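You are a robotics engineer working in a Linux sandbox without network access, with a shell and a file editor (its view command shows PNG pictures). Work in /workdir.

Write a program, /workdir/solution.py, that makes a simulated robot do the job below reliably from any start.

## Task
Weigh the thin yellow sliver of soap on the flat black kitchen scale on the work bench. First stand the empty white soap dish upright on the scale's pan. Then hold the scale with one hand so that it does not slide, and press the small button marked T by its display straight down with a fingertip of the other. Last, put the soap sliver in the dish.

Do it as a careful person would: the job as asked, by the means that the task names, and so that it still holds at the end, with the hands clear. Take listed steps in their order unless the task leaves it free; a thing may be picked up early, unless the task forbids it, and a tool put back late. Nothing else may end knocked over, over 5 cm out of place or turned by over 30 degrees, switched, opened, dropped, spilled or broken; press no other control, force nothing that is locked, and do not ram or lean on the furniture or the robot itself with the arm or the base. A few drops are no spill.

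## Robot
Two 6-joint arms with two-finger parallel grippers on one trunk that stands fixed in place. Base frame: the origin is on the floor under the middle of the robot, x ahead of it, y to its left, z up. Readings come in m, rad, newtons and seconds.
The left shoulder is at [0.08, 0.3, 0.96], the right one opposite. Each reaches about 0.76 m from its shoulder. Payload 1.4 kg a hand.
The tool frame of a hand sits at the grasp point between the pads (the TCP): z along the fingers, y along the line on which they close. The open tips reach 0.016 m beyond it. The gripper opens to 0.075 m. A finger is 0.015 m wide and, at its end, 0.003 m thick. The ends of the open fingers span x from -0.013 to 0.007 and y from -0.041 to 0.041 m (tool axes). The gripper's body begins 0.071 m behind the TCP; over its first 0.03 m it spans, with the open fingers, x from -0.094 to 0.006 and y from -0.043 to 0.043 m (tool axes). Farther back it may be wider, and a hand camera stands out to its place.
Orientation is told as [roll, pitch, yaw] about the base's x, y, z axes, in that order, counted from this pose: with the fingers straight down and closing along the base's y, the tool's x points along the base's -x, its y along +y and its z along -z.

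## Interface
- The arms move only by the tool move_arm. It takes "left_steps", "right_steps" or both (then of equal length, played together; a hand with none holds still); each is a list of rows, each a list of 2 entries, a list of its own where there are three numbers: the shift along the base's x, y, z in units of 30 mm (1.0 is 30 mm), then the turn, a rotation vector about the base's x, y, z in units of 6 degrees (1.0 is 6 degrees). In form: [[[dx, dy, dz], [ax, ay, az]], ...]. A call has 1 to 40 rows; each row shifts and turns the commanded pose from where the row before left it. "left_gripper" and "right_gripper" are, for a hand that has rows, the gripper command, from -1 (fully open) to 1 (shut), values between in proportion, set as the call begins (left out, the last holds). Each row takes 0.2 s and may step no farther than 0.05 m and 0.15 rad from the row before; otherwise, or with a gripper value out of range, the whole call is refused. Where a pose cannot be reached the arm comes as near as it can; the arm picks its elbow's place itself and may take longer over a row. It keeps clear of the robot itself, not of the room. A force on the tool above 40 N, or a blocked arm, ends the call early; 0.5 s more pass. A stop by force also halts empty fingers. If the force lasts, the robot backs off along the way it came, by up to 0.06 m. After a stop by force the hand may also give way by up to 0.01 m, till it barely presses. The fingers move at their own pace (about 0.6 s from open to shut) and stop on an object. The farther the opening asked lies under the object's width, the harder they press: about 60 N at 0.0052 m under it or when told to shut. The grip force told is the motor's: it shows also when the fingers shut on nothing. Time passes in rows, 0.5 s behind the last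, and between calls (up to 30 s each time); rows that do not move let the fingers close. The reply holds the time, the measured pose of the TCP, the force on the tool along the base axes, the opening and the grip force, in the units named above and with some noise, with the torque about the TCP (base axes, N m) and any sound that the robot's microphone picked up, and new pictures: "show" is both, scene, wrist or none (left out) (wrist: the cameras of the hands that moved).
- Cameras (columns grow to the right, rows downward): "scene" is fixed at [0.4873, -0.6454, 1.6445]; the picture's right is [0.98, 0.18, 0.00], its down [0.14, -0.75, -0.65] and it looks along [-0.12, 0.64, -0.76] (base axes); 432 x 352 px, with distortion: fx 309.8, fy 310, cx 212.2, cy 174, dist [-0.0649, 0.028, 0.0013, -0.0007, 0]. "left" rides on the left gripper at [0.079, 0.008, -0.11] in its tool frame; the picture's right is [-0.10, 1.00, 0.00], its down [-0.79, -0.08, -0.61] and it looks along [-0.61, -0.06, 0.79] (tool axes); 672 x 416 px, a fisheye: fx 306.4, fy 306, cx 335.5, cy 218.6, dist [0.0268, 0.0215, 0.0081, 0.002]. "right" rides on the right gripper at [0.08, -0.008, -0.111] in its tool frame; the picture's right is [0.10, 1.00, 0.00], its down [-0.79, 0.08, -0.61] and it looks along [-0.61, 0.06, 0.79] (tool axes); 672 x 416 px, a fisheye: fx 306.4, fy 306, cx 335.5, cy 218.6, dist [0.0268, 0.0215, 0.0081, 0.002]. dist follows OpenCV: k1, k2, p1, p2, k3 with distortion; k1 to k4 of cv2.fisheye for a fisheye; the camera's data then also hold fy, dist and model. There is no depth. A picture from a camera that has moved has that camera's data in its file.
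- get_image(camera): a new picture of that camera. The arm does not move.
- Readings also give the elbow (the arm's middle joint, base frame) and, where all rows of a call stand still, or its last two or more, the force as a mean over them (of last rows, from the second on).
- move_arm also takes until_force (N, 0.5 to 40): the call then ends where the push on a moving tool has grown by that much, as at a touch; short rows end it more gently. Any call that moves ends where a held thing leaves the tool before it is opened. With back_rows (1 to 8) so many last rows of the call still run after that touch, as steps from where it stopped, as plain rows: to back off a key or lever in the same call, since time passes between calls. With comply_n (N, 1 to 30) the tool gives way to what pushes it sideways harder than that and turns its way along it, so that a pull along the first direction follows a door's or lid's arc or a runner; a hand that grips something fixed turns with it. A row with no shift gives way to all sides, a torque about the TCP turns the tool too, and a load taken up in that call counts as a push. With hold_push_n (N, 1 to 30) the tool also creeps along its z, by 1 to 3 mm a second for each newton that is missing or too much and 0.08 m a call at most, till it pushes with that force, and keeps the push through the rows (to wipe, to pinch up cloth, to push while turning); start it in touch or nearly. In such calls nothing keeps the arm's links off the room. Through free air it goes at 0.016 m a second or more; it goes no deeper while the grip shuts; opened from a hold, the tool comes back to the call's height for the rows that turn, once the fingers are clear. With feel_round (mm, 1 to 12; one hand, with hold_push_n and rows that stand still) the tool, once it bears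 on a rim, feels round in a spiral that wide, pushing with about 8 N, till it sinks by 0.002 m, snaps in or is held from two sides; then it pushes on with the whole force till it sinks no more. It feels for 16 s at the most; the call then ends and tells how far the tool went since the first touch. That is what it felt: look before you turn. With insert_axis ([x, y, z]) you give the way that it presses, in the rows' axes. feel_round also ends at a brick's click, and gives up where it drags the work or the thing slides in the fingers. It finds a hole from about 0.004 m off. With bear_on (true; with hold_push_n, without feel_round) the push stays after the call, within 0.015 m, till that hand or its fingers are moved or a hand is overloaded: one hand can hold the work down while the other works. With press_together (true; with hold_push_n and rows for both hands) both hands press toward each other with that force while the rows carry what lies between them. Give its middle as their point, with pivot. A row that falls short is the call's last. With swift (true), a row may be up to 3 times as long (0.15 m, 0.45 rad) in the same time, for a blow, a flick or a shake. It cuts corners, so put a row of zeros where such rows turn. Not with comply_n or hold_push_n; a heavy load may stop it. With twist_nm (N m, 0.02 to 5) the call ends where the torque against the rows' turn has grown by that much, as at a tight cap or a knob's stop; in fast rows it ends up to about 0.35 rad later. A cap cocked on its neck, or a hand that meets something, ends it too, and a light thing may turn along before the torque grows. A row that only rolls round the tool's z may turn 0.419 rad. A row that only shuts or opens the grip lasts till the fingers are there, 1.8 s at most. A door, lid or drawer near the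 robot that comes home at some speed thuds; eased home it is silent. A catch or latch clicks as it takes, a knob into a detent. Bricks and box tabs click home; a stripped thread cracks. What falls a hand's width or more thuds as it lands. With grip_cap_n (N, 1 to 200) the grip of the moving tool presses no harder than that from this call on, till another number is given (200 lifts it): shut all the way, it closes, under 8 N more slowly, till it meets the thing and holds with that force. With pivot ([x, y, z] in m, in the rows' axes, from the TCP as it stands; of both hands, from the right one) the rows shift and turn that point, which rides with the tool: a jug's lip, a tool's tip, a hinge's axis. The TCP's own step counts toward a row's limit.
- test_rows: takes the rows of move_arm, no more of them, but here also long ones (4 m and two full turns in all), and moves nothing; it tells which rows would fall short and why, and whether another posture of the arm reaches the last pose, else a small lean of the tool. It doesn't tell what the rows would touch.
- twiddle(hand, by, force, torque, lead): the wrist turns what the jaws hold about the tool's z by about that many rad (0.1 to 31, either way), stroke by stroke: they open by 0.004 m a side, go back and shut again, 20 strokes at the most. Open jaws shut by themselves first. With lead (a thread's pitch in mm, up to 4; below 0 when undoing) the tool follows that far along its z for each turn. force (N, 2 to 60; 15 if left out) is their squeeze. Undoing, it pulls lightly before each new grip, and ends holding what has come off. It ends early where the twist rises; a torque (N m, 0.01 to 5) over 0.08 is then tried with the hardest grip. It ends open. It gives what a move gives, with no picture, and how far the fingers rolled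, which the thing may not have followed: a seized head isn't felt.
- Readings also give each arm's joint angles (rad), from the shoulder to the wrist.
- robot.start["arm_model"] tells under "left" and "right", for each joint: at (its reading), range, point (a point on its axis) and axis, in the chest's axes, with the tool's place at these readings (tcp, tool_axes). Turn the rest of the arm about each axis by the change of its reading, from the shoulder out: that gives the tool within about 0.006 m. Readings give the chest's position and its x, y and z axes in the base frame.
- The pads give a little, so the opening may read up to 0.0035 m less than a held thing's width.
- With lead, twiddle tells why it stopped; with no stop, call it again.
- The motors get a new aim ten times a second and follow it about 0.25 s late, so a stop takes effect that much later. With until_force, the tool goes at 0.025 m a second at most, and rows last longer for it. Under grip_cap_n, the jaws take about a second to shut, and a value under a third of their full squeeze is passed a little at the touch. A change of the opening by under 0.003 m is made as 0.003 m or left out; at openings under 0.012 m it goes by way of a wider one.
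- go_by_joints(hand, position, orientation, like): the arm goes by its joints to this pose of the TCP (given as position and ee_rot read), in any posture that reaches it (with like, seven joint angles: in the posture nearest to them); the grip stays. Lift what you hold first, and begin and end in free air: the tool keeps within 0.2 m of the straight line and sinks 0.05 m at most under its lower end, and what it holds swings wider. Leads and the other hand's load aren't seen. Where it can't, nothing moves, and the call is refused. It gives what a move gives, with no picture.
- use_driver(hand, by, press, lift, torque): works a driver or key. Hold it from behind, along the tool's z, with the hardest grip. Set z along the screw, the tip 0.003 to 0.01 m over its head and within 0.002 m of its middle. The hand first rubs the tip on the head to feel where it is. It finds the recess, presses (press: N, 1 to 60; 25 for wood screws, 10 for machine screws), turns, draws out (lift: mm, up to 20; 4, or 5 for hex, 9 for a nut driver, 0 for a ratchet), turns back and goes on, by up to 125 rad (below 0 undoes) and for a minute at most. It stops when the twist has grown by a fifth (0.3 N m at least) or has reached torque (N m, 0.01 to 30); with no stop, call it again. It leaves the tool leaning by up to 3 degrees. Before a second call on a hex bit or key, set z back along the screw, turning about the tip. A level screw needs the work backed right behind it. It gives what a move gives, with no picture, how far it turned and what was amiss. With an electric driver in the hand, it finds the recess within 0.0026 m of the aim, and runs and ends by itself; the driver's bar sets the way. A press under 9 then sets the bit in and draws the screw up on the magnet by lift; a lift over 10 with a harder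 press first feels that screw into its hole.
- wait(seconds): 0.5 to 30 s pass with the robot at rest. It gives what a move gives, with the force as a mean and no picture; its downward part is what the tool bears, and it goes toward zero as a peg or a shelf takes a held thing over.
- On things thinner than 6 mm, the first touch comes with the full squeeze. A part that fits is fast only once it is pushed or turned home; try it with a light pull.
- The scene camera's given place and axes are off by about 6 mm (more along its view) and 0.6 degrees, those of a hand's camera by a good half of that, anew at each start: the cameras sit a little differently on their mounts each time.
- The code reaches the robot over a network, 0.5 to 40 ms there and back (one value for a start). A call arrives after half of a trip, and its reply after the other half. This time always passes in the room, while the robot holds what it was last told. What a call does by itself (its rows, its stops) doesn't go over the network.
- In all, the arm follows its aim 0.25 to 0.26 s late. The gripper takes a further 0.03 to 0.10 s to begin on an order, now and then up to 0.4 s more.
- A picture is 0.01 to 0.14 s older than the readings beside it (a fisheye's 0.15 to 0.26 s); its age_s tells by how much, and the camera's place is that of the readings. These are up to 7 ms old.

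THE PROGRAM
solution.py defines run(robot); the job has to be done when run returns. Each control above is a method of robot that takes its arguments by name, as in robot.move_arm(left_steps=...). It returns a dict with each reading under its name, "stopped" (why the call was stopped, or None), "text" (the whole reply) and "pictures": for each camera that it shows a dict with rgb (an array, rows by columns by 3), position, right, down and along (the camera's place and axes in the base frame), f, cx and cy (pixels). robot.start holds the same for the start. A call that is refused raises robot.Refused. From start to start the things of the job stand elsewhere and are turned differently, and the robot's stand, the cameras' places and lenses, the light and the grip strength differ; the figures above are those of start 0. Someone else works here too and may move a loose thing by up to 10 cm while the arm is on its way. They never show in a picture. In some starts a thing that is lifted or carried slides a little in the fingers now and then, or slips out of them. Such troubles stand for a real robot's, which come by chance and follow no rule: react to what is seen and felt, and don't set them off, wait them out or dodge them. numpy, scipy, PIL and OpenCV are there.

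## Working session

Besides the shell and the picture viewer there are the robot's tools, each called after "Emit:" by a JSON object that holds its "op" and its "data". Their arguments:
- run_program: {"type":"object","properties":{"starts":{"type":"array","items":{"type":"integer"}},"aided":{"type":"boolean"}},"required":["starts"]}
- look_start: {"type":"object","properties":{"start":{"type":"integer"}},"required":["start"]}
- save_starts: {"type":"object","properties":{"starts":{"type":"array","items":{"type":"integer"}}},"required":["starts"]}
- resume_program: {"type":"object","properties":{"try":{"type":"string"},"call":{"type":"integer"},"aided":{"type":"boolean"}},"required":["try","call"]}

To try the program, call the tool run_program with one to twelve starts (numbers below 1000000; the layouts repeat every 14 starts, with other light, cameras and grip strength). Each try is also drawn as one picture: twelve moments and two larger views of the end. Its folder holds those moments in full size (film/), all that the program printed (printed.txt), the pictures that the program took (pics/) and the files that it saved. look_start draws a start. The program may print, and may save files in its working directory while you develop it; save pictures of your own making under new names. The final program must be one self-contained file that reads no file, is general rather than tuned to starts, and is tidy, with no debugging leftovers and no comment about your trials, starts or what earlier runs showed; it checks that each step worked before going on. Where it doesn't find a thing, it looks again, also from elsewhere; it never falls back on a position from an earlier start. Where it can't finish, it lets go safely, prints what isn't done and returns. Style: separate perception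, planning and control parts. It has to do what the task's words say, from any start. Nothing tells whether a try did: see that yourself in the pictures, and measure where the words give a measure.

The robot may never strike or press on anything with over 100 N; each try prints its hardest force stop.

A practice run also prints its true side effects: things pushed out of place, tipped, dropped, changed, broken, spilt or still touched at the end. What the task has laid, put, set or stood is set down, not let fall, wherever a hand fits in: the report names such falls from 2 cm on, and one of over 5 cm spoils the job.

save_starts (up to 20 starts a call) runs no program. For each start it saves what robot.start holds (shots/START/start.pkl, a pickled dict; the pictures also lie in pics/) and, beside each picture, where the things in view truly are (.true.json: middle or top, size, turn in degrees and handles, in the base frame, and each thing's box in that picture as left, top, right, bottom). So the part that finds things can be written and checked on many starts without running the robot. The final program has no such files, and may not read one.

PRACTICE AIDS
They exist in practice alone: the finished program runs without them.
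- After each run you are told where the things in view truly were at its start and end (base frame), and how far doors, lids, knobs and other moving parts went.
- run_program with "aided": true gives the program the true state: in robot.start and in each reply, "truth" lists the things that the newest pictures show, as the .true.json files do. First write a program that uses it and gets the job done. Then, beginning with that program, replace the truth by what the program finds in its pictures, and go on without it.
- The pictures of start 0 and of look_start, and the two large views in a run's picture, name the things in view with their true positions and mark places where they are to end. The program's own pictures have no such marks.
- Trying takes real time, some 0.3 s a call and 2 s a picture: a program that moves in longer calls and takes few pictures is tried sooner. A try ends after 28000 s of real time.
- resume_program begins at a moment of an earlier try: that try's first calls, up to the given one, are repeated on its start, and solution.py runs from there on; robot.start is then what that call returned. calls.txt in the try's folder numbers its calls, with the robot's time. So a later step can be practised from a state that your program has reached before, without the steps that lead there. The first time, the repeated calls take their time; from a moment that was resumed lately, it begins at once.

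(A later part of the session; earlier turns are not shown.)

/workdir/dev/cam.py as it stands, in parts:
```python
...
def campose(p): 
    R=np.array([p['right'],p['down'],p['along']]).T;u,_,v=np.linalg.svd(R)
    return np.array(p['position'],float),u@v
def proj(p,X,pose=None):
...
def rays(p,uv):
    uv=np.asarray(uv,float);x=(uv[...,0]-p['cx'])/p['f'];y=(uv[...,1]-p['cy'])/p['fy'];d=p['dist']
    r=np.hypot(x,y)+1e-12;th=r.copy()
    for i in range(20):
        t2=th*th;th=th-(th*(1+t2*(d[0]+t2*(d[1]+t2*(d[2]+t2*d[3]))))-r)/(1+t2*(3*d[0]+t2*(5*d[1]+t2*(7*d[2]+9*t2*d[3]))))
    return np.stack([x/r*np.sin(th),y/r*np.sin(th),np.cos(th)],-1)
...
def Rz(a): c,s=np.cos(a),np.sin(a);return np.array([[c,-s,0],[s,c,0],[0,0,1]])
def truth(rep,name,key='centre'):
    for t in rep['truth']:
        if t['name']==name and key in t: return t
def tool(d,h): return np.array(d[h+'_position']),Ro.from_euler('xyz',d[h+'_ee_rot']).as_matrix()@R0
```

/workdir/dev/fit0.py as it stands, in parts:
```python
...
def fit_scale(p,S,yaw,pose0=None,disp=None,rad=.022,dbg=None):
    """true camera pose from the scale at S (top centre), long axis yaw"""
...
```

View /workdir/dev/w.png

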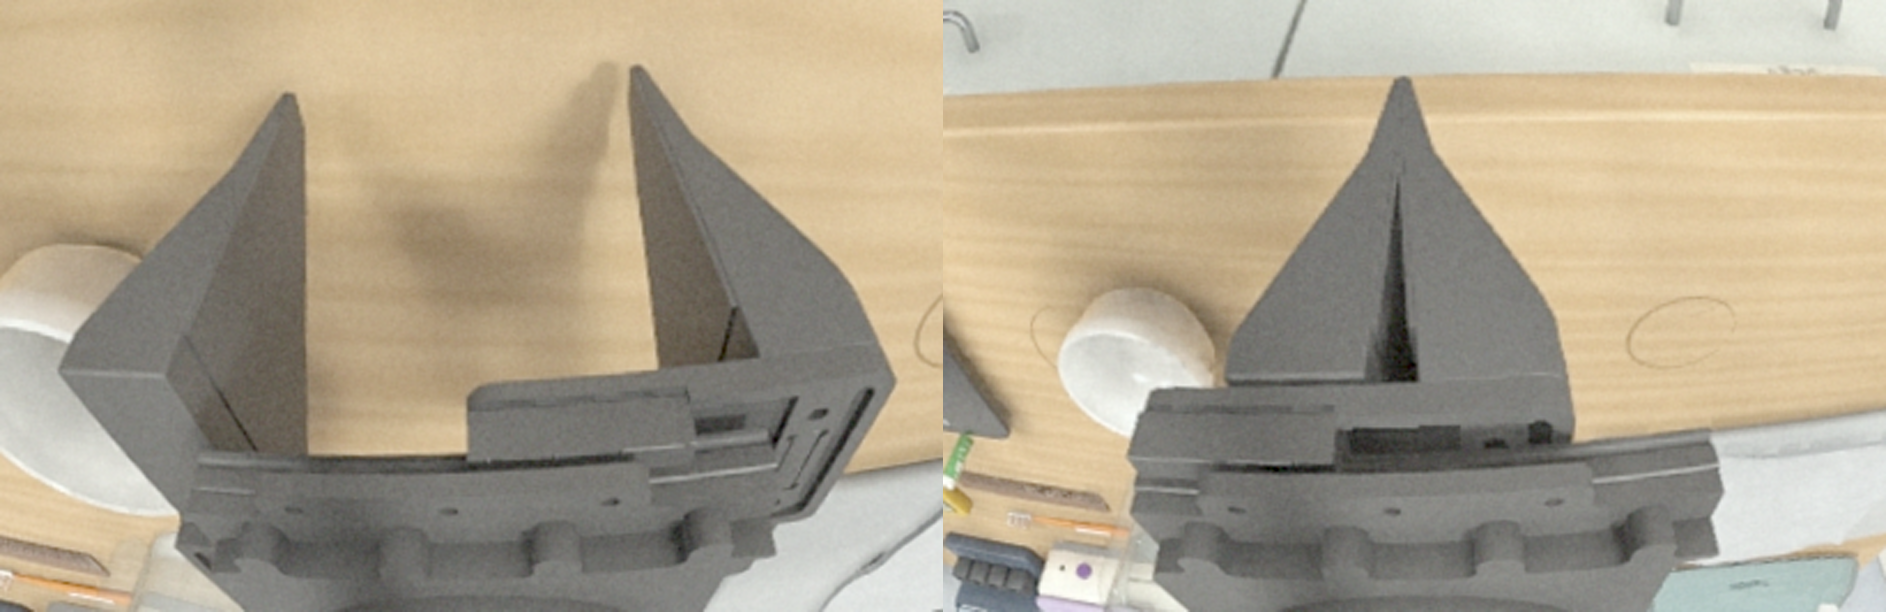

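```bash
cd /workdir; cat > dev/a6.py <<'E'
import sys;sys.path.insert(0,'dev')
from cam import *
np.set_printoptions(linewidth=200,suppress=True,precision=1)
# finger outlines, row by row, from the start pictures
res={}
for h in('left','right'):
    T=[];M=[]
    for s in range(20):
        d=pickle.load(open(f'shots/{s}/start.pkl','rb'));p=d['pictures'][h];t,R=tool(d,h);c,C=campose(p)
        M.append(np.r_[R.T@(c-t),Ro.from_matrix(R.T@C).as_rotvec()])
        f=cv2.GaussianBlur(p['rgb'].astype(np.float32),(0,0),.6);r=f[...,0]
        row=[]
        for x0,x1 in((215,290),(380,455)):
            sub=r[160:260,x0:x1];th=(np.percentile(sub,12)+np.percentile(sub[:40],60))/2
            up=cv2.resize(sub,None,fx=8,fy=8,interpolation=cv2.INTER_LINEAR)<th
            n,lab,st,_=cv2.connectedComponentsWithStats(up.astype(np.uint8));m=lab==1+st[1:,4].argmax()
            top=np.nonzero(m.any(1))[0][0];pts=[[np.nonzero(m[top+3])[0].mean(),top]]
            for dy in(4,10,17,25,35,45,55):
                xs=np.nonzero(m[top+dy*8])[0];pts+=[[xs[0],top+dy*8],[xs[-1],top+dy*8]]
            row.append((np.array(pts)+.5)/8-.5+[x0,160])
        T.append(row)
    T=np.array(T);M=np.array(M);print(h,'mount',np.round(M.mean(0),4).tolist());print(T[:,:,0].reshape(20,4).T)
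    tips=np.median(T[:,:,0],0);shape=np.median(T-T[:,:,:1],0)+tips[:,None]
    m=M.mean(0);C=Ro.from_rotvec(m[3:]).as_matrix();r=rays(p,shape)@C.T
    for k,sg in((0,-1),(1,1)):
        onx=m[:3]+r[k]*((0.005-m[0])/r[k][:,:1]);ony=m[:3]+r[k]*((sg*.0375-m[1])/r[k][:,1:2])
        print('tip',onx[0]*1e3,'outer',(onx[1+k::2]*1e3).round(1).tolist(),'\n   inner',(ony[2-k::2]*1e3).round(1).tolist())
E
python3 dev/a6.py
```

```text
left mount [0.0803, 0.0078, -0.1112, -0.4961, -0.5473, 1.6014]
[[254.6 251.2 258.2 259.1 256.8 253.9 255.1 246.8 259.3 253.6 252.2 254.4 260.4 260.4 259.9 260.9 245.2 252.8 249.1 245.1]
 [189.6 183.1 189.3 180.8 181.8 188.6 188.4 185.8 190.6 194.6 186.3 186.6 188.8 187.2 196.7 192.7 196.1 191.8 180.1 187.6]
 [406.6 407.9 419.6 412.2 413.9 413.8 414.  411.5 416.4 423.8 412.6 421.4 417.1 413.3 418.1 424.4 410.8 417.4 412.3 411.8]
 [177.8 169.6 177.2 168.8 169.1 175.2 175.2 172.1 177.9 180.8 172.9 172.9 176.3 175.2 183.6 178.4 182.6 178.4 166.9 173.3]]
tip [  5.  -40.3  16.5] outer [[5.0, -42.2, 13.1], [5.0, -43.2, 8.0], [5.0, -44.2, 2.3], [5.0, -45.3, -3.8], [5.0, -46.9, -10.8], [5.0, -49.2, -17.4], [5.0, -49.0, -23.7]] 
   inner [[4.3, -37.5, 13.5], [0.7, -37.5, 13.3], [-3.4, -37.5, 13.1], [-6.4, -37.5, 10.4], [-10.0, -37.5, 6.7], [-13.6, -37.5, 3.3], [-17.3, -37.5, -0.2]]
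tip [ 5.  38.7 16.4] outer [[5.0, 40.2, 12.4], [5.0, 41.3, 6.8], [5.0, 42.4, 0.7], [5.0, 43.5, -5.8], [5.0, 45.5, -13.3], [5.0, 47.6, -20.2], [5.0, 45.8, -26.2]] 
   inner [[1.2, 37.5, 19.2], [-2.3, 37.5, 19.0], [-6.6, 37.5, 19.2], [-10.0, 37.5, 16.8], [-13.7, 37.5, 13.1], [-17.2, 37.5, 9.3], [-20.7, 37.5, 5.5]]
right mount [0.0804, -0.0079, -0.11, -0.5332, -0.4834, 1.4154]
[[269.2 249.2 248.3 247.1 248.8 254.3 257.4 251.1 249.6 251.4 244.9 258.6 256.6 254.3 269.  253.3 260.6 251.6 258.8 254.4]
 [159.6 171.7 175.7 175.1 177.9 177.4 176.4 173.3 170.6 177.1 162.6 176.8 173.2 170.6 159.6 177.4 183.1 169.7 174.3 167.2]
 [414.1 410.7 414.2 415.9 405.  418.7 414.9 415.6 408.2 416.8 419.4 413.9 418.6 415.9 418.9 412.4 419.4 414.4 412.9 419.6]
 [192.6 185.7 190.1 189.2 190.7 189.9 189.6 186.8 183.8 191.2 175.9 189.3 187.8 183.7 191.3 191.1 195.6 182.4 186.7 181.2]]
tip [  5.  -40.7  18.9] outer [[5.0, -42.4, 14.8], [5.0, -43.6, 9.1], [5.0, -44.7, 2.9], [5.0, -45.9, -3.6], [5.0, -47.6, -11.2], [5.0, -48.6, -18.2], [5.0, -46.9, -24.2]] 
   inner [[6.1, -37.5, 13.6], [2.3, -37.5, 14.2], [-1.8, -37.5, 14.4], [-4.7, -37.5, 11.6], [-7.8, -37.5, 7.6], [-11.4, -37.5, 4.3], [-14.8, -37.5, 0.9]]
tip [ 5.  39.5 17.1] outer [[5.0, 41.3, 13.7], [5.0, 42.2, 8.6], [5.0, 43.2, 3.0], [5.0, 44.2, -3.1], [5.0, 45.6, -10.1], [5.0, 48.1, -16.6], [5.0, 47.9, -22.8]] 
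   inner [[3.0, 37.5, 16.1], [-0.8, 37.5, 16.3], [-5.1, 37.5, 16.2], [-8.3, 37.5, 13.6], [-11.9, 37.5, 9.9], [-15.2, 37.5, 5.9], [-18.4, 37.5, 1.9]]
```

```bash
cd /workdir; cat > dev/a7.py <<'E'
import sys;sys.path.insert(0,'dev')
from fit0 import *
import glob
C=[]
for f in sorted(glob.glob('runs/004_*/log.pkl')+glob.glob('runs/002_*/log.pkl')):
    if '13' in f: continue
    L=pickle.load(open(f,'rb'));S=np.array(truth(L[0],'kitchen scale')['centre'])+[0,0,.009];D=truth(L[0],'soap dish')
    for d in L:
        h=d['tag'][:-1]
        if h not in('left','right'):continue
        p=d['pictures'][h];u=proj(p,np.array(D['centre']))
        if not(60<u[0]<612 and 50<u[1]<330) or (130<u[0]<540 and u[1]>190): continue
        pose,n,med=fit_scale(p,S,0,disp=np.array([-.0865,0,.0125,.031]),rad=.02)
        if n<150: continue
        v=pose[0]-D['centre'];C.append((np.degrees(np.arcsin(v[2]/np.linalg.norm(v))),np.linalg.norm(v),p,pose,D))
C.sort(key=lambda c:c[0]);print([(round(c[0]),round(c[1],2)) for c in C])
pickle.dump(C,open('dev/dishviews.pkl','wb'))
E
python3 dev/a7.py
cat > dev/a8.py <<'E'
import sys;sys.path.insert(0,'dev')
from cam import *
C=pickle.load(open('dev/dishviews.pkl','rb'));ims=[]
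prof=eval(sys.argv[1])
for i in np.linspace(0,len(C)-1,8).astype(int):
    el,dist,p,pose,D=C[i];c=np.array(D['centre']);z=c-pose[0];z/=np.linalg.norm(z);x=np.cross(z,[0,0,1]);x/=np.linalg.norm(x);y=np.cross(z,x)
    k=.075/230;G=(np.stack(np.meshgrid(np.arange(460),np.arange(400)),-1)-[230,200])*k
    u=proj(p,c+G[...,:1]*x+G[...,1:]*y,pose).astype(np.float32);im=cv2.remap(p['rgb'],u[...,0],u[...,1],cv2.INTER_CUBIC)
    a=np.linspace(0,6.283,50)
    for (h,ra,rb) in prof:
        X=np.c_[ra*np.cos(a),rb*np.sin(a),0*a+h]*1e-3@Rz(np.radians(D['yaw'])).T+[c[0],c[1],.86]-pose[0];X=X/(X@z)[:,None]*np.linalg.norm(c-pose[0])
        for q in np.c_[X@x,X@y]/k+[230,200]: cv2.circle(im,tuple(np.round(q).astype(int)),1,(255,0,0) if h>40 else (0,0,255),-1)
    ims.append(im)
cv2.imwrite('dev/w.png',np.vstack([np.hstack(ims[:4]),np.hstack(ims[4:])])[...,::-1])
E
python3 dev/a8.py "[(45,58,45),(16,51,39),(0,36,27)]"
```

```text
[(14, np.float64(0.44)), (15, np.float64(0.45)), (16, np.float64(0.39)), (16, np.float64(0.52)), (16, np.float64(0.48)), (16, np.float64(0.35)), (17, np.float64(0.49)), (17, np.float64(0.41)), (18, np.float64(0.35)), (18, np.float64(0.35)), (18, np.float64(0.45)), (18, np.float64(0.39)), (19, np.float64(0.32)), (19, np.float64(0.41)), (20, np.float64(0.34)), (20, np.float64(0.43)), (22, np.float64(0.34)), (22, np.float64(0.5)), (22, np.float64(0.4)), (23, np.float64(0.29)), (23, np.float64(0.31)), (23, np.float64(0.27)), (23, np.float64(0.32)), (24, np.float64(0.3)), (24, np.float64(0.32)), (25, np.float64(0.4)), (27, np.float64(0.29)), (27, np.float64(0.25)), (27, np.float64(0.29)), (29, np.float64(0.24)), (30, np.float64(0.35)), (30, np.float64(0.37)), (31, np.float64(0.31)), (33, np.float64(0.42)), (33, np.float64(0.25)), (34, np.float64(0.3)), (34, np.float64(0.24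)), (36, np.float64(0.27)), (36, np.float64(0.28)), (36, np.float64(0.35)), (37, np.float64(0.26)), (48, np.float64(0.26))]
```

View /workdir/dev/w.png

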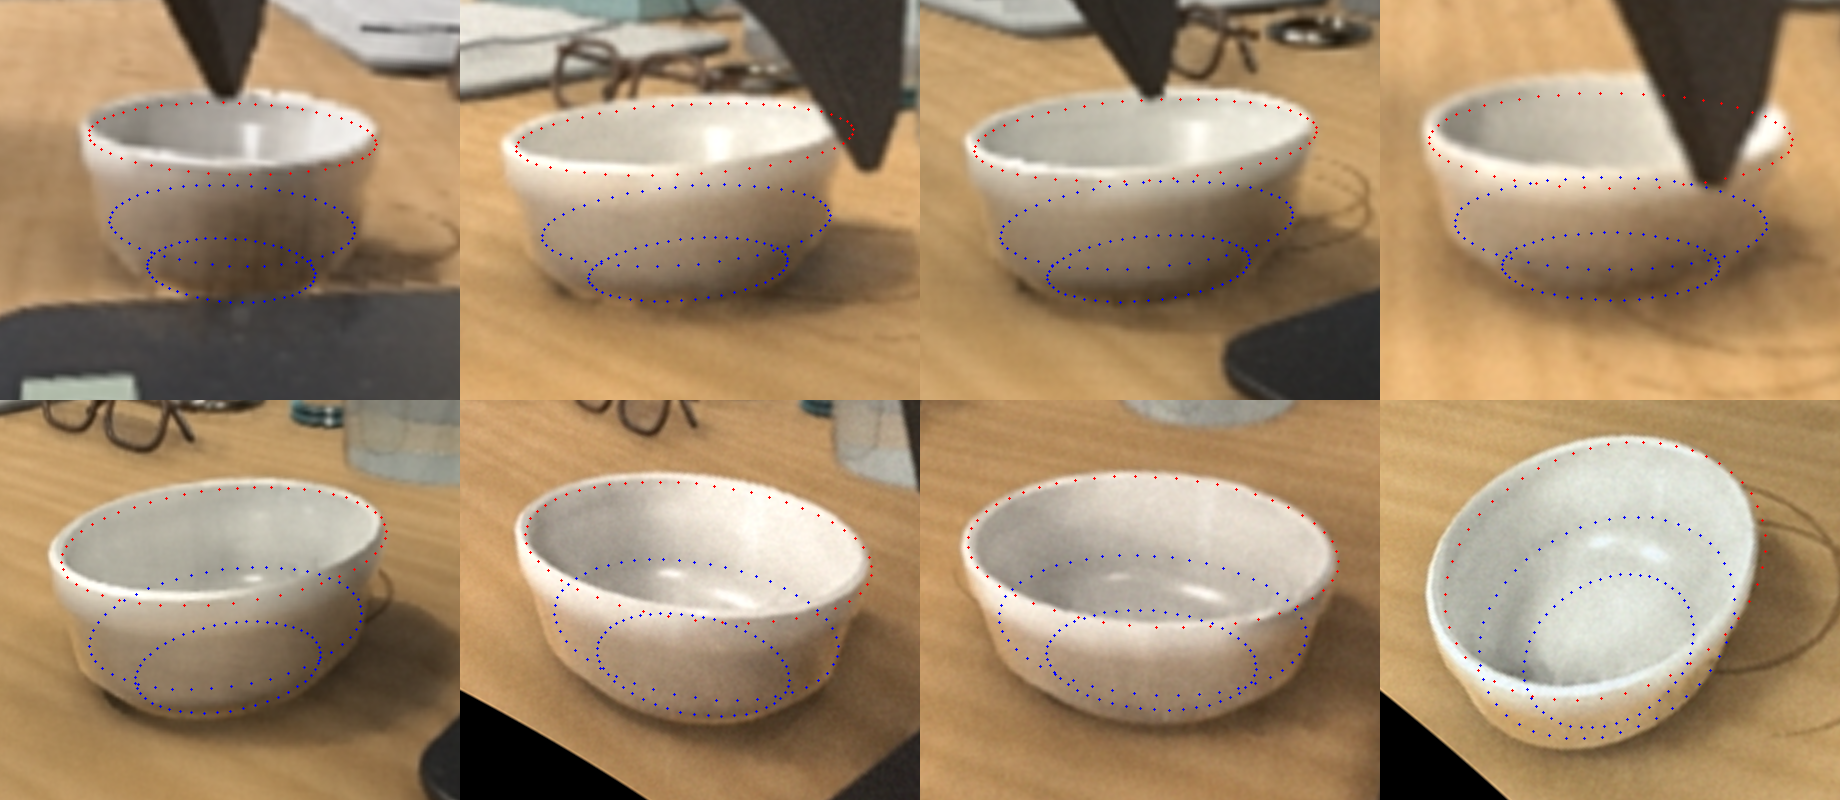

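```bash
cd /workdir; cat > dev/a9.py <<'E'
import sys,json;sys.path.insert(0,'dev')
from cam import *
np.set_printoptions(linewidth=200,suppress=True,precision=2)
def wood(rgb):
    f=rgb.reshape(-1,3).astype(float)+1;a=np.log(f[:,0]/f[:,1]);b=np.log(f[:,1]/f[:,2])
    m=(a>.1)&(a<.45)&(b>.2)&(b<.8)&(f[:,0]>70);return np.median(f[m],0),m.mean()
for s in range(20):
    d=pickle.load(open(f'shots/{s}/start.pkl','rb'));d['truth']=json.load(open(f'shots/{s}/pics/000_scene.true.json'))['things'];p=d['pictures']['scene'];w,fr=wood(p['rgb'])
    def col(n,dz,r):
        t=truth(d,n);a=np.linspace(0,6.28,20);X=np.array(t['centre'])+np.c_[r*np.cos(a),r*np.sin(a),0*a+dz];u=np.round(proj(p,X)).astype(int);c=np.median(p['rgb'][u[:,1],u[:,0]],0)+1
        return np.r_[c[1]/w[1],np.log(c[0]/c[1]*w[1]/w[0]),np.log(c[1]/c[2]*w[2]/w[1])]
    print(s,w,np.log(w[:2]/w[1:]),'soap',col('soap sliver',.006,.005),'dish',col('soap dish',.024,.02),'scale',col('kitchen scale',.009,.05),'L',np.log(wood(d['pictures']['left']['rgb'])[0][:2]/wood(d['pictures']['left']['rgb'])[0][1:]))
E
python3 dev/a9.py
```

```text
0 [179. 146. 100.] [0.2  0.38] soap [1.   0.02 0.67] dish [ 1.2  -0.2  -0.31] scale [ 0.34 -0.18 -0.36] L [0.2  0.39]
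1 [202. 160. 111.] [0.23 0.37] soap [0.85 0.01 0.47] dish [ 0.62 -0.18 -0.28] scale [ 0.53 -0.19 -0.32] L [0.22 0.39]
2 [161. 131.  92.] [0.21 0.35] soap [ 1.09 -0.03  0.32] dish [ 1.02 -0.19 -0.3 ] scale [ 0.4  -0.21 -0.31] L [0.19 0.34]
3 [194. 152. 102.] [0.24 0.4 ] soap [0.91 0.   0.5 ] dish [ 0.61 -0.19 -0.27] scale [ 0.32 -0.2  -0.34] L [0.21 0.4 ]
4 [195. 154. 110.] [0.24 0.34] soap [1.17 0.01 0.4 ] dish [ 0.85 -0.17 -0.28] scale [ 1.64 -0.24 -0.34] L [0.25 0.41]
5 [193. 156. 110.] [0.21 0.35] soap [ 1.2  -0.01  0.6 ] dish [ 1.05 -0.19 -0.3 ] scale [ 0.29 -0.18 -0.35] L [0.27 0.41]
6 [207. 165. 109.] [0.23 0.41] soap [0.96 0.01 0.66] dish [ 1.39 -0.21 -0.34] scale [ 0.29 -0.19 -0.35] L [0.26 0.41]
7 [172. 142. 102.] [0.19 0.33] soap [ 1.11 -0.01  0.32] dish [ 0.9  -0.18 -0.26] scale [ 1.23 -0.18 -0.28] L [0.23 0.42]
8 [142. 116.  80.] [0.2  0.37] soap [ 1.14 -0.03  0.14] dish [ 1.19 -0.2  -0.3 ] scale [ 0.41 -0.2  -0.34] L [0.2  0.39]
9 [218. 176. 131.] [0.21 0.3 ] soap [0.78 0.04 0.54] dish [ 0.7  -0.17 -0.28] scale [ 0.34 -0.18 -0.32] L [0.19 0.31]
10 [209. 167. 116.] [0.22 0.36] soap [1.02 0.03 0.68] dish [ 0.79 -0.17 -0.29] scale [ 0.33 -0.17 -0.35] L [0.25 0.38]
11 [192. 151. 106.] [0.24 0.35] soap [1.03 0.   0.35] dish [ 0.55 -0.16 -0.25] scale [ 1.64 -0.23 -0.33] L [0.27 0.41]
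12 [205. 165. 116.] [0.22 0.35] soap [ 1.16 -0.06  0.01] dish [ 1.04 -0.18 -0.28] scale [ 0.34 -0.17 -0.32] L [0.24 0.38]
13 [236. 192. 137.] [0.21 0.34] soap [0.83 0.02 0.55] dish [ 0.7  -0.18 -0.29] scale [ 0.32 -0.2  -0.31] L [0.24 0.39]
14 [173. 144.  98.] [0.18 0.38] soap [1.07 0.02 0.63] dish [ 1.2  -0.18 -0.31] scale [ 0.33 -0.18 -0.38] L [0.23 0.4 ]
15 [188. 153. 113.] [0.21 0.3 ] soap [0.77 0.04 0.45] dish [ 0.58 -0.18 -0.3 ] scale [ 0.35 -0.21 -0.34] L [0.2  0.33]
16 [197. 158. 112.] [0.22 0.34] soap [0.61 0.05 0.47] dish [ 0.91 -0.18 -0.26] scale [ 0.31 -0.16 -0.3 ] L [0.22 0.39]
17 [156. 122.  87.] [0.25 0.34] soap [0.88 0.03 0.46] dish [ 1.12 -0.2  -0.3 ] scale [ 0.57 -0.2  -0.32] L [0.21 0.36]
18 [172. 135.  89.] [0.24 0.42] soap [1.1  0.01 0.49] dish [ 0.84 -0.18 -0.28] scale [ 0.45 -0.17 -0.33] L [0.25 0.42]
19 [200. 157. 103.] [0.24 0.42] soap [ 1.21 -0.01  0.59] dish [ 0.46 -0.09 -0.24] scale [ 0.29 -0.17 -0.35] L [0.25 0.45]
```

```bash
cd /workdir; cat > dev/a10.py <<'E'
import sys;sys.path.insert(0,'dev')
from cam import *
np.set_printoptions(linewidth=200,suppress=True,precision=1)
d=pickle.load(open('shots/0/start.pkl','rb'));p=d['pictures']['left'];t,R=tool(d,'left');c,C=campose(p);C=R.T@C
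tips=np.array([[.005,-.0397,.0172],[.005,.0397,.0172]])
m=least_squares(lambda m:(proj(p,tips,(m,C))-[[254.6,189.6],[406.6,177.8]]).ravel(),R.T@(c-t)).x;print(m*1e3)
def on(px,ax,v):
    px=np.array(px)/2.3+[130,150];r=rays(p,px)@C.T;return (m+r*((v-m[ax])/r[:,ax:ax+1]))*1e3
print('outer L',on([[225,180],[150,260],[75,345],[60,372]],0,.005).tolist().__repr__()[:0],on([[225,180],[150,260],[75,345],[60,372]],0,.005))
print('outer R',on([[700,145],[770,205],[840,270],[895,380]],0,.005))
print('inner L',on([[305,200],[305,300],[307,452]],1,-.0385))
print('rack',on([[470,390],[880,340]],0,.005),'rail',on([[200,452],[465,455],[180,545],[775,545]],2,-.075))
E
python3 dev/a10.py; python3 -c "
import cv2,numpy as np
a=cv2.imread('runs/002_start0/film.png');print(a.shape)
import glob;print(glob.glob('runs/002_start0/film/*')[:20])
"; python3 - <<'E'
import pickle,cv2,numpy as np
ims=[]
for s,(x,y) in((13,(45,65)),(17,(215,40)),(6,(55,225))):
    im=pickle.load(open(f'/workdir/shots/{s}/start.pkl','rb'))['pictures']['scene']['rgb']
    ims.append(cv2.resize((255*(im[y:y+115,x:x+125]/255.)**.6).astype(np.uint8),None,fx=4,fy=4,interpolation=cv2.INTER_CUBIC))
cv2.imwrite('/workdir/dev/w.png',np.hstack(ims)[...,::-1])
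E
```

```text
[  85.1   10.8 -117. ]
outer L  [[  5.  -45.9 -13.8]
 [  5.  -54.8 -35.4]
 [  5.  -62.5 -54.9]
 [  5.  -63.1 -60.5]]
outer R [[  5.   46.  -14.3]
 [  5.   53.9 -32.4]
 [  5.   60.6 -48.7]
 [  5.   61.1 -69.9]]
inner L [[-17.6 -38.5   5.3]
 [-30.9 -38.5 -14.1]
 [-49.2 -38.5 -43. ]]
rack [[  5.    2.7 -63.8]
 [  5.   61.6 -62.9]] rail [[  8.1 -32.2 -75. ]
 [  7.4   2.4 -75. ]
 [-27.1 -51.2 -75. ]
 [-38.1  52.3 -75. ]]
(1000, 1280, 3)
['runs/002_start0/film/05_24s.png', 'runs/002_start0/film/08_39s.png', 'runs/002_start0/film/00_0s.png', 'runs/002_start0/film/03_14s.png', 'runs/002_start0/film/10_49s.png', 'runs/002_start0/film/02_8s.png', 'runs/002_start0/film/07_32s.png', 'runs/002_start0/film/04_19s.png', 'runs/002_start0/film/11_49s.png', 'runs/002_start0/film/09_45s.png', 'runs/002_start0/film/06_27s.png', 'runs/002_start0/film/01_1s.png']
```

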